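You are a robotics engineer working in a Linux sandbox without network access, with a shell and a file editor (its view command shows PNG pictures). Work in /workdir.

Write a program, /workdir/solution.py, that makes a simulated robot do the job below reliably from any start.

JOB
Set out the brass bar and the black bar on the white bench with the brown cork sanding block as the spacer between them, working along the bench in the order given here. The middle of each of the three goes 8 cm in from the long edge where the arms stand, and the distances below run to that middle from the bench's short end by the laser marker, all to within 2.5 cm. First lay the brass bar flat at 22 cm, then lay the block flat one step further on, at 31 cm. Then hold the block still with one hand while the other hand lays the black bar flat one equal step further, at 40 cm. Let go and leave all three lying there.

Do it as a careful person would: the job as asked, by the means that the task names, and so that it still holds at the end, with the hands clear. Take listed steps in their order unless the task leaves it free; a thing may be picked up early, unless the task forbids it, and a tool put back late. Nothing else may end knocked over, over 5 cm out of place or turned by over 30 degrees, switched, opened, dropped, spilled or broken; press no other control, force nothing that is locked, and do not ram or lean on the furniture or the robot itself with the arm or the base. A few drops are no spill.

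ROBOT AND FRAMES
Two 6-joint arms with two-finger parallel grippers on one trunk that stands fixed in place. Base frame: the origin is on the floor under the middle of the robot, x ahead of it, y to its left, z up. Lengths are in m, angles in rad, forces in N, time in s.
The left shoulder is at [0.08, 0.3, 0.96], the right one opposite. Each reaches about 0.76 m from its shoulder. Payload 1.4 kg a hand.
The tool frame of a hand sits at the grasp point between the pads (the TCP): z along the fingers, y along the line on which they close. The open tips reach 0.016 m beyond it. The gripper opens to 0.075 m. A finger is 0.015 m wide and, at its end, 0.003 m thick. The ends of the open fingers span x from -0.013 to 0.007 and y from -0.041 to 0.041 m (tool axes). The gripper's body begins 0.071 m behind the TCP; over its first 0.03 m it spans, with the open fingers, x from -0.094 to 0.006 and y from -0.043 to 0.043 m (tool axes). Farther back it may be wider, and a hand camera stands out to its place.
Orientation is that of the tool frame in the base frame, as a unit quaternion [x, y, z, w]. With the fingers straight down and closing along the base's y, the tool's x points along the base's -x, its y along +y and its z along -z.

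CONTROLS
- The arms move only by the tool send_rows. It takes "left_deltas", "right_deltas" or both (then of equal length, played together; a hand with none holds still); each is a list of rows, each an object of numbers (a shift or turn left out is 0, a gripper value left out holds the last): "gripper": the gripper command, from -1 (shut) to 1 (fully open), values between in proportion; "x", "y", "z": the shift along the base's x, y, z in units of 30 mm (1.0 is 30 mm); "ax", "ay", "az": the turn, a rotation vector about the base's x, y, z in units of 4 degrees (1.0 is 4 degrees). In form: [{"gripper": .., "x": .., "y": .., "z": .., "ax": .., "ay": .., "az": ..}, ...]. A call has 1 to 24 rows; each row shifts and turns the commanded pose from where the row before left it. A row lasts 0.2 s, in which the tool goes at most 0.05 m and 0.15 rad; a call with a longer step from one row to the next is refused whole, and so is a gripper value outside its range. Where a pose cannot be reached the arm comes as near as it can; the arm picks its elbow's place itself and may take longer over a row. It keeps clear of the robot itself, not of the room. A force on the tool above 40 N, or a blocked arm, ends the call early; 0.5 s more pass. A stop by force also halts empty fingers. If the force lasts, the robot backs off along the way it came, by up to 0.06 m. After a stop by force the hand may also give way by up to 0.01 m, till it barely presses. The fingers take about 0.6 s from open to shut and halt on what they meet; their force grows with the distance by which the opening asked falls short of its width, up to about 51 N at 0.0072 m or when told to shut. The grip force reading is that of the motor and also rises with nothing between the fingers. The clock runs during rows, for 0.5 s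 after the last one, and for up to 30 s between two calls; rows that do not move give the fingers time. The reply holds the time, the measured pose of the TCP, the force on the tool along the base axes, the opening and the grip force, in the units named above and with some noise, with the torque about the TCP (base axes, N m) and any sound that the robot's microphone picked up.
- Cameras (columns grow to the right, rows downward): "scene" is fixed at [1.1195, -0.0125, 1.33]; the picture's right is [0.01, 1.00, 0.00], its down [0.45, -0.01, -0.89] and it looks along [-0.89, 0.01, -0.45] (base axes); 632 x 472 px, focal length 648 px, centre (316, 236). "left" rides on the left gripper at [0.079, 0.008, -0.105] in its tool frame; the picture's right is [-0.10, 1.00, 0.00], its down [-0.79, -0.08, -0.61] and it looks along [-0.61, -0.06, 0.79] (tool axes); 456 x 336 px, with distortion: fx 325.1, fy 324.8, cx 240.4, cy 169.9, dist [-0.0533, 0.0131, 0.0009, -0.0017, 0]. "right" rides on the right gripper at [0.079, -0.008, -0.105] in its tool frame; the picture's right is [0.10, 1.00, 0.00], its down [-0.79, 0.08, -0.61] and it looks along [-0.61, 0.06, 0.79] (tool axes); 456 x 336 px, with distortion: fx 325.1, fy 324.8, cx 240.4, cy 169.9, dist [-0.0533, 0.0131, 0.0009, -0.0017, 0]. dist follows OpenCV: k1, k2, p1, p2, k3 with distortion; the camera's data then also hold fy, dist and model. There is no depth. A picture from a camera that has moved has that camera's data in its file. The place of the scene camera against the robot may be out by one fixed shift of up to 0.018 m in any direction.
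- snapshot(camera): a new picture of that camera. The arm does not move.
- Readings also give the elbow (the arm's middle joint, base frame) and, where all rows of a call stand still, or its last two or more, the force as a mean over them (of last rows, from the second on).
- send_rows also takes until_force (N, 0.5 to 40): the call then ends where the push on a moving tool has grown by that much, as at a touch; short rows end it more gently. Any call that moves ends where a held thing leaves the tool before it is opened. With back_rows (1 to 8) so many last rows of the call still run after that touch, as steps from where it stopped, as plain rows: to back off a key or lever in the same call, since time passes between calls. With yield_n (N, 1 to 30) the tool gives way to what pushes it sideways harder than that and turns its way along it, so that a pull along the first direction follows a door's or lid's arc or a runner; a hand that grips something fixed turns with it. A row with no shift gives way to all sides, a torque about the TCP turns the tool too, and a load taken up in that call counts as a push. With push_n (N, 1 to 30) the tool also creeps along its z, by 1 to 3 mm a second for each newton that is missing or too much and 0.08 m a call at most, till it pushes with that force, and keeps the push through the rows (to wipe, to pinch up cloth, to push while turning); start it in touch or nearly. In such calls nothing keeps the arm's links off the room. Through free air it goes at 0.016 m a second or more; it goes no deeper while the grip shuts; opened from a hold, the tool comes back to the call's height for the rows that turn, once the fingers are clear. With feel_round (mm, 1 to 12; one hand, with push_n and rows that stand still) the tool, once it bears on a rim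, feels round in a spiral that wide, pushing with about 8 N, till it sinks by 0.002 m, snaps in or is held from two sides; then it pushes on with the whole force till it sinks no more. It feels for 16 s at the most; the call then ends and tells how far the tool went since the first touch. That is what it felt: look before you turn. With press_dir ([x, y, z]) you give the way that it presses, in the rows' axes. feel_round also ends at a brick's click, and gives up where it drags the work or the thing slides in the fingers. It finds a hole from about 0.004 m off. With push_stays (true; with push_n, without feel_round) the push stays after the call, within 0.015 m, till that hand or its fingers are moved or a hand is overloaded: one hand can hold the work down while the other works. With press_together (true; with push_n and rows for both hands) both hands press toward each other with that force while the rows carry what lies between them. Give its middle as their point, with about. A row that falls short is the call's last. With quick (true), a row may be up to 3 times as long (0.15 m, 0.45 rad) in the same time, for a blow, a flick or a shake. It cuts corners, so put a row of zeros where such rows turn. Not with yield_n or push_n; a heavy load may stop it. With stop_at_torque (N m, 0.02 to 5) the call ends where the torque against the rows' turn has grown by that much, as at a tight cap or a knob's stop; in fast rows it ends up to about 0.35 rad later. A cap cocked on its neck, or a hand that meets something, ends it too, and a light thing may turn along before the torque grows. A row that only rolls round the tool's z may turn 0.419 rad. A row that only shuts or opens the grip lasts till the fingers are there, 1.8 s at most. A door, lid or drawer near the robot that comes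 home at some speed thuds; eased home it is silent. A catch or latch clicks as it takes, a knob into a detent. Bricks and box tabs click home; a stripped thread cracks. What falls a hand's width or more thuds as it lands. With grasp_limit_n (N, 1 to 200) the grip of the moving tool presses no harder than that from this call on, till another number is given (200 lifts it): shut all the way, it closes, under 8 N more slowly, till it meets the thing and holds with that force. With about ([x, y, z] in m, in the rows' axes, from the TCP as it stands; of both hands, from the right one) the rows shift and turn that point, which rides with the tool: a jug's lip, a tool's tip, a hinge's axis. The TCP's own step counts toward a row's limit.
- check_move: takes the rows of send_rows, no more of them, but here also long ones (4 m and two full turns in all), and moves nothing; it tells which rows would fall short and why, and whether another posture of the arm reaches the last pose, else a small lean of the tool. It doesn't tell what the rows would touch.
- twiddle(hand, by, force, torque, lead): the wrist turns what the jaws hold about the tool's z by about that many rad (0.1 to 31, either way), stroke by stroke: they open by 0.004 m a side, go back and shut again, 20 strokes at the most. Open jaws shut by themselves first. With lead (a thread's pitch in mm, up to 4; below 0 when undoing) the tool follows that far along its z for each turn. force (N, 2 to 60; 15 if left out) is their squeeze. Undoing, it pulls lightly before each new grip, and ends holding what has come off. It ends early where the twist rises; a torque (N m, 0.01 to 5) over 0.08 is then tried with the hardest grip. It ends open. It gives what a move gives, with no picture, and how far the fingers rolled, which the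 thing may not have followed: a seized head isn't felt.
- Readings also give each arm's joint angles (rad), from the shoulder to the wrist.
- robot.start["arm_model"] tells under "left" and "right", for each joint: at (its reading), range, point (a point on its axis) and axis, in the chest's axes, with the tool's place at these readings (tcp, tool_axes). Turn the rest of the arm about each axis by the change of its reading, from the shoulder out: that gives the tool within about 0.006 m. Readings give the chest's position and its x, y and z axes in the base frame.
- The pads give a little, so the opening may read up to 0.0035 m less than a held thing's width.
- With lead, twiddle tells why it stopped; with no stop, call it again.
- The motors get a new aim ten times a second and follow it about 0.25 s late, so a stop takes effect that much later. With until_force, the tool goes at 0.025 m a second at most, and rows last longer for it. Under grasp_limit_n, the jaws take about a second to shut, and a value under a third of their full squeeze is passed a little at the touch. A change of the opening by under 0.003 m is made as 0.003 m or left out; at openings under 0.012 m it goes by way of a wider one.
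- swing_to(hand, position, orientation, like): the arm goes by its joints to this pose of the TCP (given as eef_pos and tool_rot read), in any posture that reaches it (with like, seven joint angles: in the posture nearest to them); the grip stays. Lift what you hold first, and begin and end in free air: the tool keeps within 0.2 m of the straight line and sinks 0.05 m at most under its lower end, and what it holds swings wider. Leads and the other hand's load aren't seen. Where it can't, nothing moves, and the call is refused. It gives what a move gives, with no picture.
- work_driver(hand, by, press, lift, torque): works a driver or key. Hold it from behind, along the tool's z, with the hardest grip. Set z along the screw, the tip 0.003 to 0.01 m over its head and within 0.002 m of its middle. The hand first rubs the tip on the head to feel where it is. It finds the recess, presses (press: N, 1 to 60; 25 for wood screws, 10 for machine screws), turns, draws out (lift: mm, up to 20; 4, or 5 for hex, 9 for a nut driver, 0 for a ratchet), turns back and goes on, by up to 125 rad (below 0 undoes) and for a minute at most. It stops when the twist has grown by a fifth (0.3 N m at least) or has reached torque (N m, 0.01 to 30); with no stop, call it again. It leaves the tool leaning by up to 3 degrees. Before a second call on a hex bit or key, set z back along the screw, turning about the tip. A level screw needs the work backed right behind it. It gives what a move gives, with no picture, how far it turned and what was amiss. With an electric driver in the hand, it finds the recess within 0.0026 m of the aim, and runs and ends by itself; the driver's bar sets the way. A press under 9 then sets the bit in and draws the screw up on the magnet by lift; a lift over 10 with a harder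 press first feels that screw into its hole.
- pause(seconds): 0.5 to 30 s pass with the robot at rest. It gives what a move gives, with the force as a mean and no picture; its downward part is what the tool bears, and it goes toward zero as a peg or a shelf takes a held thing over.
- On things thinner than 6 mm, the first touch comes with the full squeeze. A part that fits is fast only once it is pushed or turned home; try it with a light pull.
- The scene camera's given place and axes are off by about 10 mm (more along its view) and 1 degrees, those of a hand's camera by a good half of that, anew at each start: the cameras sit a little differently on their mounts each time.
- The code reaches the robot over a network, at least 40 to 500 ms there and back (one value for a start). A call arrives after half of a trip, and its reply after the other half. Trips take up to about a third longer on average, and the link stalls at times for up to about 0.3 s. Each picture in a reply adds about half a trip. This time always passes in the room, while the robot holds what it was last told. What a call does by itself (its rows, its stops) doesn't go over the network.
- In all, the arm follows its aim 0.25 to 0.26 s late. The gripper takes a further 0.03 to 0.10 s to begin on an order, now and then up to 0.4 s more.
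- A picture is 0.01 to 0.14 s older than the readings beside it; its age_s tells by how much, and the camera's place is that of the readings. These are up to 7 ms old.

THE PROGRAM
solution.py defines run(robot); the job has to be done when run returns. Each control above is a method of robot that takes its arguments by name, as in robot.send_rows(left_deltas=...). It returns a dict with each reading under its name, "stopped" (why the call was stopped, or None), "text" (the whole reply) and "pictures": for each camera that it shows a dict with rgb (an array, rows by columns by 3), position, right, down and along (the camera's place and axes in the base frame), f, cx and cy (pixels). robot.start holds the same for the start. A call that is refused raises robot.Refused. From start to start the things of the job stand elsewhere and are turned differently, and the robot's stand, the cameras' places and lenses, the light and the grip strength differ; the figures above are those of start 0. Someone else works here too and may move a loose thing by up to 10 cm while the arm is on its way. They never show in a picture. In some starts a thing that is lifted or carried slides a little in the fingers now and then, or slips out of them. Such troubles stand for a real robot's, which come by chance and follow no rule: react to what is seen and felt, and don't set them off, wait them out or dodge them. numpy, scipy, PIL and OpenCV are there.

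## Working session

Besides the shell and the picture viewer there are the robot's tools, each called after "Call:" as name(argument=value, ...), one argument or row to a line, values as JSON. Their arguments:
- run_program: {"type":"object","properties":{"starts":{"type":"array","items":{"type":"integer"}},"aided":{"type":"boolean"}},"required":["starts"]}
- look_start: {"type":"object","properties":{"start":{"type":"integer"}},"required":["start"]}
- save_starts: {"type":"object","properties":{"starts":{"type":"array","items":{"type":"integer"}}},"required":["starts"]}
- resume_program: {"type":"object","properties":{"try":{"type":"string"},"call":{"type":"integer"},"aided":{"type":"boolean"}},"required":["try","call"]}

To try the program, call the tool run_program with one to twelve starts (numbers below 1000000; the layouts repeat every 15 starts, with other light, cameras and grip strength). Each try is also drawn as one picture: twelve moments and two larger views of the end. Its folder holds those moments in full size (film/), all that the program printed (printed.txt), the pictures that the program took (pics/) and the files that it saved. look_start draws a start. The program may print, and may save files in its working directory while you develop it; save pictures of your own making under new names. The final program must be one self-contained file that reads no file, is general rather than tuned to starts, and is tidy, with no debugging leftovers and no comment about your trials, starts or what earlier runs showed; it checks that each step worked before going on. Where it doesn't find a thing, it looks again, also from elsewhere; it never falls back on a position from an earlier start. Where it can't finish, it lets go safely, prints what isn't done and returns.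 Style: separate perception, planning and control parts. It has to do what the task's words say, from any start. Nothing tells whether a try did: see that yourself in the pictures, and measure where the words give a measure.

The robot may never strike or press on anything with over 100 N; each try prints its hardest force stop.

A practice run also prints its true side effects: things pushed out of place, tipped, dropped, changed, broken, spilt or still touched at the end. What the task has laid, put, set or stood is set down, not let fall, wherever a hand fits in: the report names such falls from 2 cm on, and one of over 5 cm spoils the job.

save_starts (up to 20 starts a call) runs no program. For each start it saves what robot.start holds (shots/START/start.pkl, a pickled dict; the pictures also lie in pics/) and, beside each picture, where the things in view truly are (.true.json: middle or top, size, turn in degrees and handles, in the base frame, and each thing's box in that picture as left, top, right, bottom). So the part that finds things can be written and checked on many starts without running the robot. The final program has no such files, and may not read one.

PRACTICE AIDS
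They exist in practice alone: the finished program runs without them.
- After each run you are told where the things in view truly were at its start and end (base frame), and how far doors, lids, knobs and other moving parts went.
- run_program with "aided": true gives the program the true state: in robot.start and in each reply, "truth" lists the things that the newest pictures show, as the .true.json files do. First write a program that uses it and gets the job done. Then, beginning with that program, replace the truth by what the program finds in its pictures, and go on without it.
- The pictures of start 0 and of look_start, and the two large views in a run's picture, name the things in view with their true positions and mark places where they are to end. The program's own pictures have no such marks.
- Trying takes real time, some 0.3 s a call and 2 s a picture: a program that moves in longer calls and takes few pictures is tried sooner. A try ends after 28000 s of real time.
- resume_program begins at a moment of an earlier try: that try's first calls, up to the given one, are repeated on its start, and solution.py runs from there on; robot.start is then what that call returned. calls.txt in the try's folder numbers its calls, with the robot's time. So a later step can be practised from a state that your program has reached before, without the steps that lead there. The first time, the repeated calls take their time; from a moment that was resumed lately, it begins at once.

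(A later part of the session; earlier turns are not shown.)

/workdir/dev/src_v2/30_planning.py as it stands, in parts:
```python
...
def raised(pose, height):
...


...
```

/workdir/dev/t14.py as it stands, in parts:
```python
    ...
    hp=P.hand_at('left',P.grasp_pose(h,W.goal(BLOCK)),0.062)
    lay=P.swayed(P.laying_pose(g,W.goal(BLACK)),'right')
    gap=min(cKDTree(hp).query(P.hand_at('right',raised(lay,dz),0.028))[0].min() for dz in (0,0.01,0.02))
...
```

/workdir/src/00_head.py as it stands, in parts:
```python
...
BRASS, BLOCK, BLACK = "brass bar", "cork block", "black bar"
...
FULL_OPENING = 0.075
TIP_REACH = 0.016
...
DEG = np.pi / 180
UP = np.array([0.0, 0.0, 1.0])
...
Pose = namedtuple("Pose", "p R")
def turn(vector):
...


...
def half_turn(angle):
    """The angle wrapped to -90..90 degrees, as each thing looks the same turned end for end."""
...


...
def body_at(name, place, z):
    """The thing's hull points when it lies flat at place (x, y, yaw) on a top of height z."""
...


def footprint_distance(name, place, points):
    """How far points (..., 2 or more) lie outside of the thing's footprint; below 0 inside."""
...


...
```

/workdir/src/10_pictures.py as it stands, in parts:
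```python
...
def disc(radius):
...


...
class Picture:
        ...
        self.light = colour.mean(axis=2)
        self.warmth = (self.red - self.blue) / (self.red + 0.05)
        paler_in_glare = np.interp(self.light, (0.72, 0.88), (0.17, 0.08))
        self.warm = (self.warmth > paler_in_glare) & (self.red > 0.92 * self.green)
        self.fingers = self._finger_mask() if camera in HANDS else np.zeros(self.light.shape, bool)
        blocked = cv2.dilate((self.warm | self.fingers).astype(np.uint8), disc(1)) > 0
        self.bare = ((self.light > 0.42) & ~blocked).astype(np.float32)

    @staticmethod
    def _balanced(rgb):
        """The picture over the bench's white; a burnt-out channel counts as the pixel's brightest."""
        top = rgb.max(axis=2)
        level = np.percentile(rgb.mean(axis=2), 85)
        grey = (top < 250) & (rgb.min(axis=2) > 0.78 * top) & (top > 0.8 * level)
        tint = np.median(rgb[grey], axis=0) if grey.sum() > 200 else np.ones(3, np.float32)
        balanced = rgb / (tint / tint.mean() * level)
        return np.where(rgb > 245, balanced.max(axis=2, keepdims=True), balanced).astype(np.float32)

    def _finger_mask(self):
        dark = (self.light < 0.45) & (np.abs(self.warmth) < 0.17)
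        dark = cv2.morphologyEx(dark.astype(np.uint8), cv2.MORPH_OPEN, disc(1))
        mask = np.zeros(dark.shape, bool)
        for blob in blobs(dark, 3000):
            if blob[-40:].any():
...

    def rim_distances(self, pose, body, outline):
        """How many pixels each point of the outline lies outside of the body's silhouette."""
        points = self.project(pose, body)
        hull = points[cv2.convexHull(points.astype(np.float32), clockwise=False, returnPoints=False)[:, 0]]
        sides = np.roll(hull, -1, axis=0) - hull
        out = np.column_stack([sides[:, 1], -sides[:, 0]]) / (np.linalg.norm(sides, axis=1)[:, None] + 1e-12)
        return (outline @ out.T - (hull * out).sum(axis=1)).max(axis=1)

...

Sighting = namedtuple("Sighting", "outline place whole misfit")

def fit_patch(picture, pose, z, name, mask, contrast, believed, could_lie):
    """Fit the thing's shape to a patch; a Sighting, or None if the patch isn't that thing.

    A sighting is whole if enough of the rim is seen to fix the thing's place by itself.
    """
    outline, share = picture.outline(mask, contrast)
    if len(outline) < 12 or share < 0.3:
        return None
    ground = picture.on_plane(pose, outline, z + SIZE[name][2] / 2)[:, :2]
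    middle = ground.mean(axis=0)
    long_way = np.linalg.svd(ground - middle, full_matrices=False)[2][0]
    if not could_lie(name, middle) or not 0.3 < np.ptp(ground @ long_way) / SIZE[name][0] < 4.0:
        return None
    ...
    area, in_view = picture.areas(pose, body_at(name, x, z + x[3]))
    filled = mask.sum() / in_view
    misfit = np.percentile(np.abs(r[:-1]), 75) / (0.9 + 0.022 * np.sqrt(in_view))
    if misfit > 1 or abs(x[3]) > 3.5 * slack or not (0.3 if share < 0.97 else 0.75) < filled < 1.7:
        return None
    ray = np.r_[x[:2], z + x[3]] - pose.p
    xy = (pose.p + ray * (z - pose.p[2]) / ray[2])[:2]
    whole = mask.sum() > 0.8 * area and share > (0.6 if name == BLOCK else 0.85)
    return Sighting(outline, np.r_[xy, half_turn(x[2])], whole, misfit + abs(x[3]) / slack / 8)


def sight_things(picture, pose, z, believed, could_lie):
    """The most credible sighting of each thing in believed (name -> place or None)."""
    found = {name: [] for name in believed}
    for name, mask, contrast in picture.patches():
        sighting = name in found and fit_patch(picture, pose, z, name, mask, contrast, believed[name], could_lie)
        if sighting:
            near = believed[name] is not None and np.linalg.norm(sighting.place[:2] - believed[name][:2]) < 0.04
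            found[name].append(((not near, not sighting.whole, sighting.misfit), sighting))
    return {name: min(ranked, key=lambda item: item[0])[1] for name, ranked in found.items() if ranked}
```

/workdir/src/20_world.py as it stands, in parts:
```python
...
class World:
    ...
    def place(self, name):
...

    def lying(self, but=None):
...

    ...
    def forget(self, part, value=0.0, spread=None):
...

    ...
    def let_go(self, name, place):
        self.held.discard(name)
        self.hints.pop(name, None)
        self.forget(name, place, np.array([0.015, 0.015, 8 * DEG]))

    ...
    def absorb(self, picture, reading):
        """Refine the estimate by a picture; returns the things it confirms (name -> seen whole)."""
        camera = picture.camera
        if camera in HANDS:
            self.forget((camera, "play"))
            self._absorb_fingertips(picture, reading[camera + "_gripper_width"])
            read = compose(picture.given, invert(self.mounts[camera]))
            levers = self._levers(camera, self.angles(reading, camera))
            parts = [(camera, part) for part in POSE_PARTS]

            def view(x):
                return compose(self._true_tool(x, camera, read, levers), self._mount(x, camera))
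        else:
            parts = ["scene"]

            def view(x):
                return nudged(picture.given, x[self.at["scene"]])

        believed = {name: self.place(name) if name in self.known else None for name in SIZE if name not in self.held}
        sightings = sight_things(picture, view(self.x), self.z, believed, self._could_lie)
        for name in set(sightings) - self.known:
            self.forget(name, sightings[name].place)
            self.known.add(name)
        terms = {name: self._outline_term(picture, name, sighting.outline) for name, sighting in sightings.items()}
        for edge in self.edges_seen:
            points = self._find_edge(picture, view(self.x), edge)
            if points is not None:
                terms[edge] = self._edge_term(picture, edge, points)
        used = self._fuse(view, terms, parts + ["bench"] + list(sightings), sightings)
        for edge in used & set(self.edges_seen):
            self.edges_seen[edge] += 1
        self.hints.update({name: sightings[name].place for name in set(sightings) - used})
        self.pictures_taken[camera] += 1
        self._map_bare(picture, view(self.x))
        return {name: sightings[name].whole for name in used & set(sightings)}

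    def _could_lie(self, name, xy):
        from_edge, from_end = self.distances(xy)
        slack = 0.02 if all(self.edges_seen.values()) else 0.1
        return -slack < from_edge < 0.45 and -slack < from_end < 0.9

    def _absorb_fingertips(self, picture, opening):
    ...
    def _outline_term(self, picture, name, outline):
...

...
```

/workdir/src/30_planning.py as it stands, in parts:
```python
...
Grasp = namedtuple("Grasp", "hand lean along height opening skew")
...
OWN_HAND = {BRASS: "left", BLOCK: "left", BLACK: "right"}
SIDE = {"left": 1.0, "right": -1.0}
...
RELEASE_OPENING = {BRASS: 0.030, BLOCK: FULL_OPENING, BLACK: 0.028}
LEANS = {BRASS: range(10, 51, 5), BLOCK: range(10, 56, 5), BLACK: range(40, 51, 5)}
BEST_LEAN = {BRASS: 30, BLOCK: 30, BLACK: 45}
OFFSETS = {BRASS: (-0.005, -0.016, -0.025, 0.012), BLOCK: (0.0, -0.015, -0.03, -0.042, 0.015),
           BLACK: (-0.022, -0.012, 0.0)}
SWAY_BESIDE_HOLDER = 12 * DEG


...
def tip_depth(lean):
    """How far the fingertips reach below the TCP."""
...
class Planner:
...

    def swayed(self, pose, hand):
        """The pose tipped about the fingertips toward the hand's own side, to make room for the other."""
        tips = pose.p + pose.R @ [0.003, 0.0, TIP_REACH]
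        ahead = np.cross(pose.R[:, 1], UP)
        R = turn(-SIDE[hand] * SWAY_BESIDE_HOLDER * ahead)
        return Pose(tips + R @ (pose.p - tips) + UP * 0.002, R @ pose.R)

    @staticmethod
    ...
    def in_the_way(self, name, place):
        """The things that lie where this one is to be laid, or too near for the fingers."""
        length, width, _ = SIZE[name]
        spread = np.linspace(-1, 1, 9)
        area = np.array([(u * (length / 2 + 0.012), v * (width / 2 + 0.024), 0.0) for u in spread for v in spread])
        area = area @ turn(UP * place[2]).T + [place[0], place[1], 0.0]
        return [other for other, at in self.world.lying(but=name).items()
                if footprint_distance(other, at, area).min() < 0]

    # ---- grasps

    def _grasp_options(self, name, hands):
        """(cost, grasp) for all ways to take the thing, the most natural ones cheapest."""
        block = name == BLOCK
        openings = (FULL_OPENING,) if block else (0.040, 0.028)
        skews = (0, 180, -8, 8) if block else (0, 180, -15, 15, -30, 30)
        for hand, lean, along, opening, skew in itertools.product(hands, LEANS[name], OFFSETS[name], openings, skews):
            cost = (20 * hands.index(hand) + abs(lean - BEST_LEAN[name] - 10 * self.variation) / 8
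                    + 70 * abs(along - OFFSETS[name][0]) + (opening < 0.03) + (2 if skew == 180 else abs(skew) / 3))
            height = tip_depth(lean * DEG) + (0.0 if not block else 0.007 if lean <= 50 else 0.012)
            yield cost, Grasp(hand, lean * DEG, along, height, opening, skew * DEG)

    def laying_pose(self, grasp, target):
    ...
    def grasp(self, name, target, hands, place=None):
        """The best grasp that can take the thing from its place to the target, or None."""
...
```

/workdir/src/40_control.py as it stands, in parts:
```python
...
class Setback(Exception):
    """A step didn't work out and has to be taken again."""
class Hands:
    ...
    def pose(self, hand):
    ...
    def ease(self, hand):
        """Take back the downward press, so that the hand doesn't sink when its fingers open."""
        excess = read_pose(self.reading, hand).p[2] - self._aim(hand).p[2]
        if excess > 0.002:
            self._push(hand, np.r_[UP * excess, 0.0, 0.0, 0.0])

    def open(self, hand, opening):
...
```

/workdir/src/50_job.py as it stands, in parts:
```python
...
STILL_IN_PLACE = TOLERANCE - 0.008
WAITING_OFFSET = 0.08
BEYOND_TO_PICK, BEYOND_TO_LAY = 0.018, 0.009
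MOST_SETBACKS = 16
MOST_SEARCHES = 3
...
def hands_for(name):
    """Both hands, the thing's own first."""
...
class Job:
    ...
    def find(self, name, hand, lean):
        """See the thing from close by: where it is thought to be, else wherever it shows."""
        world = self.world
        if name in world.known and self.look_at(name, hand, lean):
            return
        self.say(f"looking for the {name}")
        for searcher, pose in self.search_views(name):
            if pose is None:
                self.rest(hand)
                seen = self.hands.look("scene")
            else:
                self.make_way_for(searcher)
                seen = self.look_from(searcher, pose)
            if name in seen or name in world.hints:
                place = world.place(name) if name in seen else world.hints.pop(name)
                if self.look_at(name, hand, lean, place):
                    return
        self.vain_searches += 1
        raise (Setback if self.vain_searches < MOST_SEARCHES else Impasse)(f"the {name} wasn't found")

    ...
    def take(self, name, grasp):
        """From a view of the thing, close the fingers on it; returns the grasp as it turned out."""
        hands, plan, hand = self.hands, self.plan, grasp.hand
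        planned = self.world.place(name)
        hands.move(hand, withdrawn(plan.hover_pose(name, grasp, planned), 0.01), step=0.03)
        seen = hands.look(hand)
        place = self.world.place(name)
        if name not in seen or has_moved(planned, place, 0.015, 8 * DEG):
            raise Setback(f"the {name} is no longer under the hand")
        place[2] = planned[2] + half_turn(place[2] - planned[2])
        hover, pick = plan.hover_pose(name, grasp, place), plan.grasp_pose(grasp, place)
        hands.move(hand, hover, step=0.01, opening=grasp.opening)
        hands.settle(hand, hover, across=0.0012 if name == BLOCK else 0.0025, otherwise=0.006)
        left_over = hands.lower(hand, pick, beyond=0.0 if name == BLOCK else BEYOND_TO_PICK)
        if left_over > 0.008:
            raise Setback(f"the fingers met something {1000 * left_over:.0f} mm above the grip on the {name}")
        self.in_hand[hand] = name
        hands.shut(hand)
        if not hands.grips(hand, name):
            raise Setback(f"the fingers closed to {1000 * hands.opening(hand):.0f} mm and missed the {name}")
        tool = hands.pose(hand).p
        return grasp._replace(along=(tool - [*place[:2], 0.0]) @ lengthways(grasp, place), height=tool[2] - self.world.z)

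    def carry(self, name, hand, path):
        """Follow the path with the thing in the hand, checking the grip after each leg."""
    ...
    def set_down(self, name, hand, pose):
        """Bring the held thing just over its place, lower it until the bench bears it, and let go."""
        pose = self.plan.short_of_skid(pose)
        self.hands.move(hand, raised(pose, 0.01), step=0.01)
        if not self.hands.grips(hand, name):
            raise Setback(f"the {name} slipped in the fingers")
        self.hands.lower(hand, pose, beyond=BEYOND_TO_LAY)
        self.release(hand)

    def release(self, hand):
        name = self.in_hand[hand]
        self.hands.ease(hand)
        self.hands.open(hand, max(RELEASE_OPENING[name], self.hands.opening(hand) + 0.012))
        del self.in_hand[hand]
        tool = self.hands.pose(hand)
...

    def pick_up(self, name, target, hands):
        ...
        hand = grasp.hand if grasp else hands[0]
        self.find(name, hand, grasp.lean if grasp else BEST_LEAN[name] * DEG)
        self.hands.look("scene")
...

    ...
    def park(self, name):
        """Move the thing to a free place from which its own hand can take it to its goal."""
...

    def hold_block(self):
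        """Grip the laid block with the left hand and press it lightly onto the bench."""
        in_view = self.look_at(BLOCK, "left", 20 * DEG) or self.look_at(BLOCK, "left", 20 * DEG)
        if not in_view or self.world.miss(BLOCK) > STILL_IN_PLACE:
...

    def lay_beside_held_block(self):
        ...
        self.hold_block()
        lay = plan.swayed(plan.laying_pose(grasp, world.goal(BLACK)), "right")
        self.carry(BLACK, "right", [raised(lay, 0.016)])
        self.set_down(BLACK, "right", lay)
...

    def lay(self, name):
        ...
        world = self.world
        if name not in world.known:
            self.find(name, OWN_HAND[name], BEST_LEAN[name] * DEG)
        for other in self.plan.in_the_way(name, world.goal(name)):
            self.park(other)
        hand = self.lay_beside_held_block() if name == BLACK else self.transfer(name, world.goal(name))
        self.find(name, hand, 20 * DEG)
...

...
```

```bash
cd /workdir && python3 - <<'E'
def sub(path,old,new):
    s=open(path).read()
    assert s.count(old)==1,(path,old,s.count(old))
    open(path,'w').write(s.replace(old,new))
P='src/10_pictures.py'
sub(P,'''    def rim_distances(self, pose, body, outline):''','''    def surroundings(self, mask):
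        """How light it is just outside of the patch."""
        mask = mask.astype(np.uint8)
        return np.median(self.light[cv2.dilate(mask, disc(5)) > cv2.dilate(mask, disc(2))])

    def rim_distances(self, pose, body, outline):''')
sub(P,'''    A sighting is whole if enough of the rim is seen to fix the thing's place by itself.
''','''    A sighting is whole if enough of the rim is seen to fix the thing's place by itself.  Away from
    where the thing is believed to lie, a patch has to stand out well, as shadows and gaps don't.
''')
sub(P,'''Sighting = namedtuple("Sighting", "outline place whole misfit")''','''Sighting = namedtuple("Sighting", "outline place whole expected misfit")''')
sub(P,'''    return Sighting(outline, np.r_[xy, half_turn(x[2])], whole, misfit + abs(x[3]) / slack / 8)
''','''    expected = believed is not None and np.linalg.norm(xy - believed[:2]) < 0.04
    misfit += abs(x[3]) / slack / 8
    stands_out = share > 0.55 and misfit < 0.65 and (name == BLOCK or picture.surroundings(mask) > 0.6)
    return Sighting(outline, np.r_[xy, half_turn(x[2])], whole, expected, misfit) if expected or stands_out else None
''')
sub(P,'''            near = believed[name] is not None and np.linalg.norm(sighting.place[:2] - believed[name][:2]) < 0.04
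            found[name].append(((not near, not sighting.whole, sighting.misfit), sighting))
    return {name: min(ranked, key=lambda item: item[0])[1] for name, ranked in found.items() if ranked}
''','''            found[name].append(sighting)
    return {name: max(sightings, key=lambda sighting: (sighting.whole, sighting.expected, -sighting.misfit))
            for name, sightings in found.items() if sightings}
''')
W='src/20_world.py'
sub(W,'''        for name in set(sightings) - self.known:
            self.forget(name, sightings[name].place)
            self.known.add(name)
        terms = {name: self._outline_term(picture, name, sighting.outline) for name, sighting in sightings.items()}
''','''        for name, sighting in sightings.items():
            if name not in self.known and sighting.whole:
                self.forget(name, sighting.place)
                self.known.add(name)
        terms = {name: self._outline_term(picture, name, sighting.outline) for name, sighting in sightings.items()
                 if sighting.whole or sighting.expected}
''')
sub(W,'''        self.hints.update({name: sightings[name].place for name in set(sightings) - used})
''','''        self.hints = {name: sighting.place for name, sighting in sightings.items() if name not in used}
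''')
sub(W,'''        self.hints.pop(name, None)
''','')
sub(W,'''        """Refine the estimate by a picture; returns the things it confirms (name -> seen whole)."""
''','''        """Refine the estimate by a picture; returns the things it confirms (name -> seen whole).

        The places of sightings that were too doubtful for that are left in hints.
        """
''')
sub(W,'''        slack = 0.02 if all(self.edges_seen.values()) else 0.1
        return -slack < from_edge < 0.45 and -slack < from_end < 0.9
''','''        slack = 0.0 if all(self.edges_seen.values()) else 0.1
        return -slack < from_edge < 0.41 + slack and -slack < from_end < 0.8 + slack
''')
L='src/30_planning.py'
sub(L,'''    @staticmethod
    def short_of_skid(pose):
        """The pose drawn back by as much as a leaning hand skids forward when it touches down."""
        return Pose(pose.p - 0.005 * pose.R[:, 2] * [1, 1, 0], pose.R)

''','')
sub(L,'''    def swayed(self, pose, hand):
        """The pose tipped about the fingertips toward the hand's own side, to make room for the other."""
        tips = pose.p + pose.R @ [0.003, 0.0, TIP_REACH]
        ahead = np.cross(pose.R[:, 1], UP)
        R = turn(-SIDE[hand] * SWAY_BESIDE_HOLDER * ahead)
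        return Pose(tips + R @ (pose.p - tips) + UP * 0.002, R @ pose.R)
''','''    @staticmethod
    def swayed(pose, hand, angle):
        """The pose tipped about the fingertips toward the hand's own side, and raised to allow for that."""
        tips = pose.p + pose.R @ [0.003, 0.0, TIP_REACH]
        ahead = np.cross(pose.R[:, 1], UP)
        R = turn(-SIDE[hand] * angle * ahead)
        return Pose(tips + R @ (pose.p - tips) + UP * 0.01 * np.sin(angle), R @ pose.R)
''')
sub(L,'''    # ---- grasps
''','''    def neighbours(self, name):
        """The things that lie so close to this one that they may keep the fingers from it."""
        foot = body_at(name, self.world.place(name), self.world.z)
        rim = np.vstack([foot + share * (np.roll(foot, 8, axis=0) - foot) for share in np.linspace(0, 1, 6)])
        return [other for other, at in self.world.lying(but=name).items()
                if footprint_distance(other, at, rim).min() < 0.04]

    # ---- grasps
''')
sub(L,'''        block = name == BLOCK
        openings = (FULL_OPENING,) if block else (0.040, 0.028)
        skews = (0, 180, -8, 8) if block else (0, 180, -15, 15, -30, 30)
        for hand, lean, along, opening, skew in itertools.product(hands, LEANS[name], OFFSETS[name], openings, skews):
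            cost = (20 * hands.index(hand) + abs(lean - BEST_LEAN[name] - 10 * self.variation) / 8
                    + 70 * abs(along - OFFSETS[name][0]) + (opening < 0.03) + (2 if skew == 180 else abs(skew) / 3))
            height = tip_depth(lean * DEG) + (0.0 if not block else 0.007 if lean <= 50 else 0.012)
            yield cost, Grasp(hand, lean * DEG, along, height, opening, skew * DEG)
''','''        ways = GRASP_WAYS[name]
        for hand, lean, along, tips, opening, skew in itertools.product(hands, *ways[1:]):
            cost = (20 * hands.index(hand) + abs(lean - ways.best_lean - 10 * self.variation) / 8
                    + 70 * abs(along - ways.offsets[0]) + 2 * ways.tip_heights.index(tips)
                    + ways.openings.index(opening) + (2 if skew == 180 else abs(skew) / 3))
            yield cost, Grasp(hand, lean * DEG, along, tip_depth(lean * DEG) + tips, opening, skew * DEG)
''')
sub(L,'''LEANS = {BRASS: range(10, 51, 5), BLOCK: range(10, 56, 5), BLACK: range(40, 51, 5)}
BEST_LEAN = {BRASS: 30, BLOCK: 30, BLACK: 45}
OFFSETS = {BRASS: (-0.005, -0.016, -0.025, 0.012), BLOCK: (0.0, -0.015, -0.03, -0.042, 0.015),
           BLACK: (-0.022, -0.012, 0.0)}
SWAY_BESIDE_HOLDER = 12 * DEG
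''','''
# The choices for each thing's grasp, the best ones first; angles in degrees.  The black bar is taken
# by its near end with a leaning hand, which leaves room for the other hand on the block.
Ways = namedtuple("Ways", "best_lean leans offsets tip_heights openings skews")
BAR_WAYS = (0.0,), (0.040, 0.028, 0.022), (0, 180, -15, 15, -30, 30)
GRASP_WAYS = {
    BRASS: Ways(30, range(10, 51, 5), (-0.005, -0.016, -0.025, 0.012), *BAR_WAYS),
    BLOCK: Ways(30, range(10, 56, 5), (0.0, -0.015, -0.03, -0.042, 0.015), (0.007, 0.013), (FULL_OPENING,), (0, 180)),
    BLACK: Ways(45, range(40, 51, 5), (-0.022, -0.012, 0.0), *BAR_WAYS),
}
''')
J='src/50_job.py'
sub(J,'''        pose = self.plan.short_of_skid(pose)
''','')
sub(J,'''        self.in_hand[hand] = name
''','''        hands.ease(hand)
        self.in_hand[hand] = name
''')
sub(J,'''world.goal(BLACK)), "right")
        self.carry(BLACK, "right", [raised(lay, 0.016)])''','''world.goal(BLACK)), "right", SWAY_FROM_HOLDER)
        self.carry(BLACK, "right", [raised(lay, 0.016)])''')
sub(J,"WAITING_OFFSET = 0.08\n","WAITING_OFFSET = 0.08\nSWAY_FROM_HOLDER = 12 * DEG\n")
sub(J,"grasp.lean if grasp else BEST_LEAN[name] * DEG)","grasp.lean if grasp else VIEW_LEAN)")
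sub(J,'''        if name not in world.known:
            self.find(name, OWN_HAND[name], BEST_LEAN[name] * DEG)
        for other in self.plan.in_the_way(name, world.goal(name)):
            self.park(other)
''','''        self.clear_the_way(name)
''')
sub(J,'''    def hold_block(self):''','''    def clear_the_way(self, name):
        """Move aside what keeps the fingers from the thing, or the thing from its goal."""
        world, plan, goal = self.world, self.plan, self.world.goal(name)
        if name not in world.known or not plan.grasp(name, world.place(name), hands_for(name)):
            self.find(name, OWN_HAND[name], VIEW_LEAN)
            if not plan.grasp(name, world.place(name), hands_for(name)) and plan.neighbours(name):
                self.park(plan.neighbours(name)[0])
                raise Setback(f"the {name} had to be freed first")
        for other in plan.in_the_way(name, goal):
            self.park(other)

    def hold_block(self):''')
s=open(J).read()
s=s.replace("20 * DEG)","VIEW_LEAN)").replace("WAITING_OFFSET = 0.08\n","VIEW_LEAN = 20 * DEG\nWAITING_OFFSET = 0.08\n")
s=s.replace("world.hints.pop(name)","world.hints[name]")
open(J,'w').write(s)
C='src/40_control.py'
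sub(C,"so that the hand doesn't sink when its fingers open.","so that the fingers can move without bearing on the bench.")
E
grep -n "VIEW_LEAN\|BEST_LEAN" src/*.py; dev/build.sh; export OMP_NUM_THREADS=1 OPENBLAS_NUM_THREADS=1; sed -i "s/,'right')$/,'right',12*DEG)/" dev/t14.py; python3 dev/t14.py | cut -c1-200; python3 dev/t8.py 014_start7 | cut -c1-200 | head -12
```

```text
src/50_job.py:8:VIEW_LEAN = 20 * DEG
src/50_job.py:191:        self.find(name, hand, grasp.lean if grasp else VIEW_LEAN)
src/50_job.py:221:            self.find(name, OWN_HAND[name], VIEW_LEAN)
src/50_job.py:230:        in_view = self.look_at(BLOCK, "left", VIEW_LEAN) or self.look_at(BLOCK, "left", VIEW_LEAN)
src/50_job.py:266:        self.find(name, hand, VIEW_LEAN)
src/50_job.py:287:                self.find(name, OWN_HAND[name], VIEW_LEAN)
0 brass l l30 a-5 o40 s0 b1.56 v30 p3/22 0.0s | cork  l l35 a0 o75 s0 b0.99 v35 p3/22 0.1s | black r l45 a-22 o40 s0 b1.78 v42 p2/22 0.0s | hold l31 a40 gap 21
1 brass l l30 a-5 o40 s0 b1.34 v30 p3/22 0.0s | cork  l l35 a0 o75 s0 b1.07 v35 p3/22 0.0s | black r l45 a-22 o40 s0 b1.66 v42 p2/22 0.0s | hold l22 a40 gap 30
2 brass l l30 a-5 o40 s0 b1.55 v30 p2/22 0.0s | cork  l l35 a0 o75 s0 b1.10 v35 p3/22 0.0s | black r l45 a-22 o40 s0 b1.85 v42 p2/22 0.0s | hold l22 a40 gap 30
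3 brass l l30 a-5 o40 s0 b1.49 v30 p3/22 0.0s | cork  l l35 a0 o75 s0 b1.06 v35 p3/22 0.0s | black r l45 a-22 o40 s0 b1.78 v42 p2/22 0.0s | hold l13 a40 gap 38
4 brass l l30 a-5 o40 s0 b1.52 v30 p3/22 0.0s | cork  l l30 a0 o75 s0 b1.04 v30 p3/22 0.0s | black r l45 a-22 o40 s0 b1.65 v42 p2/22 0.0s | hold l13 a40 gap 38
5 brass l l30 a-5 o40 s0 b1.37 v30 p2/22 0.0s | cork  l l45 a0 o75 s0 b1.03 v42 p3/22 0.3s | black r l45 a-22 o40 s0 b1.72 v42 p2/22 0.0s | hold l31 a40 gap 21
6 brass l l30 a-5 o40 s0 b1.51 v30 p2/22 0.0s | cork  l l30 a0 o75 s0 b1.02 v30 p3/22 0.0s | black r l45 a-22 o40 s0 b2.02 v42 p2/22 0.0s | hold l10 a40 gap 40
7 brass l l30 a-5 o40 s0 b1.39 v30 p3/22 0.0s | cork  l l35 a0 o75 s0 b1.13 v35 p3/22 0.1s | black r l45 a-22 o40 s0 b2.00 v42 p2/22 0.0s | hold l22 a40 gap 30
8 brass l l30 a-5 o40 s0 b1.64 v30 p3/22 0.0s | cork  l l30 a0 o75 s0 b1.12 v30 p3/22 0.0s | black r l45 a-22 o40 s0 b2.03 v42 p2/22 0.0s | hold l22 a40 gap 30
9 brass l l30 a-5 o40 s0 b1.55 v30 p3/22 0.0s | cork  l l30 a0 o75 s0 b1.12 v30 p3/22 0.0s | black r l45 a-22 o40 s0 b1.85 v42 p2/22 0.0s | hold l10 a40 gap 40
10 brass l l30 a-5 o40 s0 b1.64 v30 p2/22 0.0s | cork  l l35 a0 o75 s0 b1.10 v35 p3/22 0.0s | black r l45 a-22 o40 s0 b1.87 v42 p2/22 0.0s | hold l13 a40 gap 38
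11 brass l l30 a-5 o40 s0 b1.55 v30 p3/22 0.0s | cork  l l30 a0 o75 s0 b0.94 v30 p3/22 0.0s | black r l45 a-22 o40 s0 b1.94 v42 p2/22 0.0s | hold l25 a40 gap 27
12 brass l l30 a-5 o40 s0 b1.21 v30 p3/22 0.0s | cork  l l40 a0 o75 s0 b0.96 v40 p3/22 0.1s | black r l45 a-22 o40 s0 b1.59 v42 p2/22 0.0s | hold l25 a40 gap 27
13 brass l l30 a-25 o40 s0 b2.15 v30 p2/43 0.0s | cork  l l30 a0 o75 s0 b1.71 v30 p2/22 0.0s | black r l45 a-22 o40 s0 b2.28 v42 p2/22 0.0s | hold l10 a40 gap 40
14 brass l l30 a-5 o40 s0 b1.23 v30 p2/22 0.0s | cork  l l45 a0 o75 s0 b1.04 v42 p2/22 0.3s | black r l45 a-22 o40 s0 b1.43 v42 p2/22 0.0s | hold l22 a40 gap 30
0 scene 0.23 [0.344 0.34  0.    0.876] [0, 0] brass [15. 13. -1.] 1 | cork  [16. 12. -1.] 1 []
5 left 0.23 [0.355 0.344 0.889 0.873] [1, 1] brass [12.  6.  0.] 1 | cork  [14.  6.  0.] 0 []
7 left 0.11 [0.356 0.344 0.73  0.872] [2, 2] brass [12.  6.  0.] 1 []
9 left 0.08 [0.356 0.346 0.419 0.874] [3, 3] brass [11.  7.  0.] 1 []
11 left 0.08 [0.356 0.345 0.469 0.875] [4, 4] brass [10.  7.  0.] 1 | cork  [11.  7.  0.] 1 []
13 left 0.08 [0.358 0.343 0.562 0.875] [5, 4] brass [12.  6.  0.] 0 []
16 right 0.04 [0.357 0.343 0.411 0.875] [6, 4]  []
18 right 0.05 [0.356 0.343 0.481 0.875] [7, 4]  []
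20 scene 0.21 [0.355 0.343 0.57  0.875] [8, 5] brass [8. 6. 0.] 1 | cork  [10.  6.  0.] 1 []
22 left 0.14 [0.358 0.345 0.411 0.874] [8, 6] brass [11.  7.  0.] 1 | cork  [12.  7.  0.] 0 []
23 scene 0.15 [0.358 0.344 0.423 0.874] [9, 7] brass [11.  7.  0.] 1 | cork  [12.  7.  0.] 1 []
25 left 0.12 [0.359 0.345 0.362 0.873] [9, 8] brass [11.  8.  0.] 1 | cork  [12.  8.  0.] 0 []
```

Call:
run_program(
  starts=[22,28,100,101,102,103,104,105,106,107,108,109],
  aided=true,
)

```text
start 22: the program ran to its end; ended at 169 s after 126 calls; force stops 0; side effects: none; picture: runs/015_start22/film.png
truly, at the start (base frame, m): brass bar middle [0.553, 0.237, 0.878], turned -90.0 degrees; sanding block middle [0.576, 0.14, 0.89], turned 0.0 degrees; black aluminium bar middle [0.531, -0.288, 0.878], turned -90.0 degrees; bench brush middle [0.642, -0.27, 0.914], turned -87.0 degrees; sponge middle [0.73, -0.17, 0.891]
truly, at the end (base frame, m): brass bar middle [0.43, 0.114, 0.878], turned -90.0 degrees; white bench top top [0.7, -0.29, 0.875], turned -90.0 degrees; sanding block middle [0.43, 0.027, 0.89], turned 0.0 degrees; black aluminium bar middle [0.437, -0.058, 0.878], turned -89.0 degrees; bench brush middle [0.642, -0.27, 0.914], turned -87.0 degrees
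[ 30.6 s] the brass bar is no longer under the hand
[ 38.5 s] looking for the brass bar
[ 73.8 s] the brass bar lies 22.5 cm from the end and 8.2 cm from the edge
[108.3 s] the cork block lies 31.1 cm from the end and 8.1 cm from the edge
[142.4 s] holding the block
[165.5 s] the black bar lies 39.6 cm from the end and 8.6 cm from the edge
[168.8 s] done: the brass bar lies 22.4 cm from the end and 8.1 cm from the edge
[168.8 s] done: the cork block lies 31.1 cm from the end and 8.0 cm from the edge
[168.8 s] done: the black bar lies 39.7 cm from the end and 8.7 cm from the edge

start 28: the program ran to its end; ended at 196 s after 135 calls; force stops 0; side effects: none; picture: runs/015_start28/film.png
truly, at the start (base frame, m): brass bar middle [0.414, 0.248, 0.878], turned -90.0 degrees; sanding block middle [0.439, 0.123, 0.89], turned 0.0 degrees; black aluminium bar middle [0.407, -0.142, 0.878], turned -90.0 degrees; bench brush middle [0.592, -0.27, 0.914], turned -87.0 degrees; index card middle [0.63, -0.51, 0.876], turned -88.0 degrees
truly, at the end (base frame, m): brass bar middle [0.38, 0.121, 0.878], turned -90.0 degrees; white bench top top [0.65, -0.29, 0.875], turned -90.0 degrees; sanding block middle [0.379, 0.032, 0.89], turned 1.0 degrees; black aluminium bar middle [0.384, -0.054, 0.878], turned -90.0 degrees; bench brush middle [0.592, -0.27, 0.914], turned -87.0 degrees; sponge middle [0.68, -0.17, 0.891]
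[ 24.9 s] moving the cork block aside
[ 85.8 s] the brass bar lies 22.1 cm from the end and 8.2 cm from the edge
[120.6 s] the cork block lies 30.9 cm from the end and 7.9 cm from the edge
[161.4 s] holding the block
[186.2 s] the black bar lies 39.4 cm from the end and 8.5 cm from the edge
[196.3 s] done: the brass bar lies 22.0 cm from the end and 8.1 cm from the edge
[196.3 s] done: the cork block lies 30.8 cm from the end and 8.0 cm from the edge
[196.3 s] done: the black bar lies 39.5 cm from the end and 8.5 cm from the edge

start 100: the program ran to its end; ended at 155 s after 119 calls; force stops 0; side effects: none; picture: runs/015_start100/film.png
truly, at the start (base frame, m): brass bar middle [0.516, 0.292, 0.878], turned -90.0 degrees; sanding block middle [0.594, 0.184, 0.89], turned 0.0 degrees; black aluminium bar middle [0.541, -0.186, 0.878], turned -90.0 degrees; bench brush middle [0.642, -0.22, 0.914], turned -87.0 degrees
truly, at the end (base frame, m): brass bar middle [0.429, 0.172, 0.878], turned -90.0 degrees; white bench top top [0.7, -0.24, 0.875], turned -90.0 degrees; sanding block middle [0.427, 0.088, 0.89], turned 0.0 degrees; black aluminium bar middle [0.433, -0.003, 0.878], turned -91.0 degrees; bench brush middle [0.642, -0.22, 0.914], turned -87.0 degrees
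[ 53.4 s] the brass bar lies 21.9 cm from the end and 8.2 cm from the edge
[ 86.0 s] the cork block lies 30.8 cm from the end and 7.7 cm from the edge
[123.3 s] holding the block
[144.6 s] the black bar lies 39.9 cm from the end and 8.5 cm from the edge
[154.7 s] done: the brass bar lies 21.8 cm from the end and 8.1 cm from the edge
[154.7 s] done: the cork block lies 30.2 cm from the end and 7.8 cm from the edge
[154.7 s] done: the black bar lies 39.4 cm from the end and 8.5 cm from the edge

start 101: the program ran to its end; ended at 154 s after 117 calls; force stops 0; side effects: none; picture: runs/015_start101/film.png
truly, at the start (base frame, m): brass bar middle [0.531, 0.296, 0.878], turned -90.0 degrees; sanding block middle [0.589, 0.186, 0.89], turned 0.0 degrees; black aluminium bar middle [0.533, -0.214, 0.878], turned -90.0 degrees; bench brush middle [0.692, -0.22, 0.914], turned -87.0 degrees
truly, at the end (base frame, m): brass bar middle [0.481, 0.172, 0.878], turned -90.0 degrees; sanding block middle [0.477, 0.088, 0.89], turned 2.0 degrees; black aluminium bar middle [0.484, -0.003, 0.878], turned -91.0 degrees; bench brush middle [0.692, -0.22, 0.914], turned -87.0 degrees
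truly, parts that move: parts scale tare button slides from 0 (shut) to 2 (open) mm: -0 at the start, -0 to -0 on the way, -0 at the end
[ 56.9 s] the brass bar lies 21.8 cm from the end and 8.3 cm from the edge
[ 88.9 s] the cork block lies 30.7 cm from the end and 8.0 cm from the edge
[122.0 s] holding the block
[144.8 s] the black bar lies 39.7 cm from the end and 8.6 cm from the edge
[154.2 s] done: the brass bar lies 21.7 cm from the end and 8.2 cm from the edge
[154.2 s] done: the cork block lies 30.2 cm from the end and 7.7 cm from the edge
[154.2 s] done: the black bar lies 39.5 cm from the end and 8.5 cm from the edge

start 102: the program ran to its end; ended at 233 s after 147 calls; force stops 0; side effects: none; picture: runs/015_start102/film.png
truly, at the start (base frame, m): brass bar middle [0.583, 0.273, 0.878], turned -90.0 degrees; sanding block middle [0.633, 0.182, 0.89], turned 0.0 degrees; black aluminium bar middle [0.595, -0.183, 0.878], turned -90.0 degrees; bench brush middle [0.692, -0.22, 0.914], turned -87.0 degrees
truly, at the end (base frame, m): brass bar middle [0.478, 0.172, 0.878], turned -90.0 degrees; sanding block middle [0.478, 0.084, 0.89], turned 1.0 degrees; black aluminium bar middle [0.481, -0.001, 0.878], turned -90.0 degrees; bench brush middle [0.692, -0.22, 0.914], turned -87.0 degrees
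[ 37.0 s] the brass bar is no longer under the hand
[ 48.1 s] moving the cork block aside
[ 78.3 s] the brass bar had to be freed first
[117.7 s] the brass bar lies 21.8 cm from the end and 7.9 cm from the edge
[153.2 s] the cork block lies 30.8 cm from the end and 7.9 cm from the edge
[197.5 s] holding the block
[221.8 s] the black bar lies 39.3 cm from the end and 8.2 cm from the edge
[232.6 s] done: the brass bar lies 21.8 cm from the end and 7.9 cm from the edge
[232.6 s] done: the cork block lies 30.7 cm from the end and 7.9 cm from the edge
[232.6 s] done: the black bar lies 39.3 cm from the end and 8.2 cm from the edge

start 103: the program ran to its end; ended at 245 s after 183 calls; force stops 0; side effects: none; picture: runs/015_start103/film.png
truly, at the start (base frame, m): brass bar middle [0.414, 0.248, 0.878], turned -90.0 degrees; sanding block middle [0.439, 0.123, 0.89], turned 0.0 degrees; black aluminium bar middle [0.407, -0.142, 0.878], turned -90.0 degrees; bench brush middle [0.592, -0.27, 0.914], turned -87.0 degrees; index card middle [0.63, -0.51, 0.876], turned -88.0 degrees
truly, at the end (base frame, m): brass bar middle [0.381, 0.119, 0.878], turned -90.0 degrees; white bench top top [0.65, -0.29, 0.875], turned -90.0 degrees; sanding block middle [0.378, 0.029, 0.89], turned 0.0 degrees; black aluminium bar middle [0.383, -0.055, 0.878], turned -89.0 degrees; bench brush middle [0.592, -0.27, 0.914], turned -87.0 degrees; sponge middle [0.68, -0.17, 0.891]
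[ 23.5 s] moving the cork block aside
[ 80.9 s] the brass bar lies 22.0 cm from the end and 8.2 cm from the edge
[115.4 s] the cork block lies 30.9 cm from the end and 8.0 cm from the edge
[142.4 s] the cork block is no longer under the hand
[161.8 s] the cork block has been moved to 36.7 cm from the end and 5.7 cm from the edge
[185.2 s] the cork block lies 30.9 cm from the end and 8.0 cm from the edge
[217.8 s] holding the block
[241.2 s] the black bar lies 39.4 cm from the end and 8.4 cm from the edge
[244.7 s] done: the brass bar lies 22.0 cm from the end and 8.3 cm from the edge
[244.7 s] done: the cork block lies 30.9 cm from the end and 8.0 cm from the edge
[244.7 s] done: the black bar lies 39.4 cm from the end and 8.5 cm from the edge

start 104: the program ran to its end; ended at 182 s after 118 calls; force stops 0; side effects: none; picture: runs/015_start104/film.png
truly, at the start (base frame, m): brass bar middle [0.573, 0.214, 0.878], turned -90.0 degrees; sanding block middle [0.625, 0.114, 0.89], turned 0.0 degrees; black aluminium bar middle [0.591, -0.102, 0.878], turned -90.0 degrees; bench brush middle [0.642, -0.27, 0.914], turned -87.0 degrees; sponge middle [0.73, -0.17, 0.891]
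truly, at the end (base frame, m): brass bar middle [0.428, 0.116, 0.878], turned -89.0 degrees; white bench top top [0.7, -0.29, 0.875], turned -90.0 degrees; sanding block middle [0.431, 0.026, 0.89], turned 0.0 degrees; black aluminium bar middle [0.434, -0.061, 0.878], turned -90.0 degrees; bench brush middle [0.642, -0.27, 0.914], turned -87.0 degrees
truly, parts that move: parts scale tare button slides from 0 (shut) to 2 (open) mm: -0 at the start, -0 to -0 on the way, -0 at the end
[ 65.3 s] the brass bar lies 22.2 cm from the end and 7.9 cm from the edge
[108.9 s] the cork block lies 31.5 cm from the end and 8.3 cm from the edge
[152.7 s] holding the block
[177.5 s] the black bar lies 40.0 cm from the end and 8.5 cm from the edge
[181.1 s] done: the brass bar lies 22.3 cm from the end and 7.9 cm from the edge
[181.1 s] done: the cork block lies 31.5 cm from the end and 8.2 cm from the edge
[181.1 s] done: the black bar lies 40.1 cm from the end and 8.5 cm from the edge

start 105: the program ran to its end; ended at 201 s after 150 calls; force stops 0; side effects: none; picture: runs/015_start105/film.png
truly, at the start (base frame, m): brass bar middle [0.509, 0.174, 0.878], turned -90.0 degrees; sanding block middle [0.577, 0.1, 0.89], turned 0.0 degrees; black aluminium bar middle [0.542, -0.143, 0.878], turned -90.0 degrees; bench brush middle [0.642, -0.32, 0.914], turned -87.0 degrees; sponge middle [0.73, -0.22, 0.891]
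truly, at the end (base frame, m): brass bar middle [0.431, 0.069, 0.878], turned -90.0 degrees; sanding block middle [0.427, -0.017, 0.89], turned -1.0 degrees; black aluminium bar middle [0.436, -0.109, 0.878], turned -91.0 degrees; bench brush middle [0.642, -0.32, 0.914], turned -87.0 degrees; sponge middle [0.73, -0.22, 0.891]
[ 29.2 s] the brass bar is no longer under the hand
[ 38.9 s] moving the cork block aside
[ 66.1 s] the brass bar had to be freed first
[101.3 s] the brass bar lies 21.9 cm from the end and 8.3 cm from the edge
[138.7 s] the cork block lies 30.6 cm from the end and 7.5 cm from the edge
[174.7 s] holding the block
[197.5 s] the black bar lies 39.6 cm from the end and 8.6 cm from the edge
[200.5 s] done: the brass bar lies 21.8 cm from the end and 8.2 cm from the edge
[200.5 s] done: the cork block lies 30.6 cm from the end and 7.7 cm from the edge
[200.5 s] done: the black bar lies 39.7 cm from the end and 8.6 cm from the edge

start 106: the program ran to its end; ended at 190 s after 141 calls; force stops 0; side effects: none; picture: runs/015_start106/film.png
truly, at the start (base frame, m): brass bar middle [0.562, 0.239, 0.878], turned -90.0 degrees; sanding block middle [0.578, 0.126, 0.89], turned 0.0 degrees; black aluminium bar middle [0.531, -0.077, 0.878], turned -90.0 degrees; bench brush middle [0.642, -0.27, 0.914], turned -87.0 degrees
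truly, at the end (base frame, m): brass bar middle [0.427, 0.119, 0.878], turned -90.0 degrees; white bench top top [0.7, -0.29, 0.875], turned -90.0 degrees; sanding block middle [0.425, 0.033, 0.89], turned 0.0 degrees; black aluminium bar middle [0.437, -0.053, 0.878], turned -90.0 degrees; bench brush middle [0.642, -0.27, 0.914], turned -87.0 degrees
[ 30.4 s] the brass bar is no longer under the hand
[ 66.0 s] the brass bar lies 22.1 cm from the end and 7.9 cm from the edge
[100.9 s] the cork block lies 30.7 cm from the end and 7.3 cm from the edge
[121.9 s] the right hand was stopped (stopped in row 9 (right hand): the held thing left the tool; the commanded pose is now the measured one)
[155.8 s] holding the block
[180.5 s] the black bar lies 39.3 cm from the end and 8.6 cm from the edge
[190.4 s] done: the brass bar lies 22.1 cm from the end and 7.7 cm from the edge
[190.4 s] done: the cork block lies 30.8 cm from the end and 7.4 cm from the edge
[190.4 s] done: the black bar lies 39.3 cm from the end and 8.6 cm from the edge

start 107: the program ran to its end; ended at 149 s after 113 calls; force stops 0; side effects: none; picture: runs/015_start107/film.png
truly, at the start (base frame, m): brass bar middle [0.525, 0.226, 0.878], turned -90.0 degrees; sanding block middle [0.573, 0.122, 0.89], turned 0.0 degrees; black aluminium bar middle [0.504, -0.105, 0.878], turned -90.0 degrees; bench brush middle [0.642, -0.27, 0.914], turned -87.0 degrees; sponge middle [0.73, -0.17, 0.891]
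truly, at the end (base frame, m): brass bar middle [0.43, 0.117, 0.878], turned -90.0 degrees; white bench top top [0.7, -0.29, 0.875], turned -90.0 degrees; sanding block middle [0.433, 0.032, 0.89], turned 0.0 degrees; black aluminium bar middle [0.434, -0.059, 0.878], turned -89.0 degrees; bench brush middle [0.642, -0.27, 0.914], turned -87.0 degrees
[ 54.0 s] the brass bar lies 22.2 cm from the end and 8.1 cm from the edge
[ 88.8 s] the cork block lies 30.7 cm from the end and 8.4 cm from the edge
[122.2 s] holding the block
[144.8 s] the black bar lies 39.7 cm from the end and 8.5 cm from the edge
[148.2 s] done: the brass bar lies 22.2 cm from the end and 8.1 cm from the edge
[148.2 s] done: the cork block lies 30.7 cm from the end and 8.4 cm from the edge
[148.2 s] done: the black bar lies 39.8 cm from the end and 8.5 cm from the edge

start 108: the program ran to its end; ended at 153 s after 124 calls; force stops 0; side effects: none; picture: runs/015_start108/film.png
truly, at the start (base frame, m): brass bar middle [0.541, 0.266, 0.878], turned -90.0 degrees; white bench top top [0.7, -0.24, 0.875], turned -90.0 degrees; sanding block middle [0.6, 0.189, 0.89], turned 0.0 degrees; black aluminium bar middle [0.561, -0.189, 0.878], turned -90.0 degrees; bench brush middle [0.642, -0.22, 0.914], turned -87.0 degrees; index card middle [0.68, -0.46, 0.876], turned -88.0 degrees
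truly, at the end (base frame, m): brass bar middle [0.428, 0.17, 0.878], turned -90.0 degrees; white bench top top [0.7, -0.24, 0.875], turned -90.0 degrees; sanding block middle [0.429, 0.08, 0.89], turned 0.0 degrees; black aluminium bar middle [0.436, -0.006, 0.878], turned -90.0 degrees; bench brush middle [0.642, -0.22, 0.914], turned -87.0 degrees; index card middle [0.68, -0.46, 0.876], turned -88.0 degrees
[ 51.3 s] the brass bar lies 22.0 cm from the end and 8.0 cm from the edge
[ 85.0 s] the cork block lies 31.0 cm from the end and 8.0 cm from the edge
[122.0 s] holding the block
[144.2 s] the black bar lies 39.6 cm from the end and 8.7 cm from the edge
[153.4 s] done: the brass bar lies 21.9 cm from the end and 7.9 cm from the edge
[153.4 s] done: the cork block lies 31.0 cm from the end and 8.0 cm from the edge
[153.4 s] done: the black bar lies 39.6 cm from the end and 8.7 cm from the edge

start 109: the program ran to its end; ended at 160 s after 115 calls; force stops 0; side effects: none; picture: runs/015_start109/film.png
truly, at the start (base frame, m): brass bar middle [0.536, 0.267, 0.878], turned -90.0 degrees; white bench top top [0.7, -0.24, 0.875], turned -90.0 degrees; sanding block middle [0.573, 0.167, 0.89], turned 0.0 degrees; black aluminium bar middle [0.523, -0.063, 0.878], turned -90.0 degrees; bench brush middle [0.642, -0.22, 0.914], turned -87.0 degrees; index card middle [0.68, -0.46, 0.876], turned -88.0 degrees
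truly, at the end (base frame, m): brass bar middle [0.43, 0.166, 0.878], turned -90.0 degrees; white bench top top [0.7, -0.24, 0.875], turned -90.0 degrees; sanding block middle [0.427, 0.082, 0.89], turned 0.0 degrees; black aluminium bar middle [0.433, -0.007, 0.878], turned -90.0 degrees; bench brush middle [0.642, -0.22, 0.914], turned -87.0 degrees; index card middle [0.68, -0.46, 0.876], turned -88.0 degrees
[ 59.7 s] the brass bar lies 22.4 cm from the end and 8.2 cm from the edge
[ 95.0 s] the cork block lies 30.8 cm from the end and 7.9 cm from the edge
[131.5 s] holding the block
[155.9 s] the black bar lies 39.6 cm from the end and 8.5 cm from the edge
[159.8 s] done: the brass bar lies 22.3 cm from the end and 8.2 cm from the edge
[159.8 s] done: the cork block lies 30.8 cm from the end and 8.0 cm from the edge
[159.8 s] done: the black bar lies 39.6 cm from the end and 8.5 cm from the edge
```

```bash
cd /workdir; ls; ls runs | tail -20; cat dev/build.sh; wc -l src/*.py
```

```text
dev
pics
runs
shots
solution.py
src
start0
014_start10
014_start13
014_start2
014_start3
014_start4
014_start7
014_start8
014_start9
015_start100
015_start101
015_start102
015_start103
015_start104
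015_start105
015_start106
015_start107
015_start108
015_start109
015_start22
015_start28
#!/bin/bash
cd /workdir
if [ "$1" = final ]; then cat src/*.py > solution.py; else cat src/*.py dev/harness.py > solution.py; fi
python3 -m py_compile solution.py && rm -rf __pycache__
  155 src/00_head.py
  267 src/10_pictures.py
  317 src/20_world.py
  231 src/30_planning.py
  143 src/40_control.py
  329 src/50_job.py
 1442 total
```

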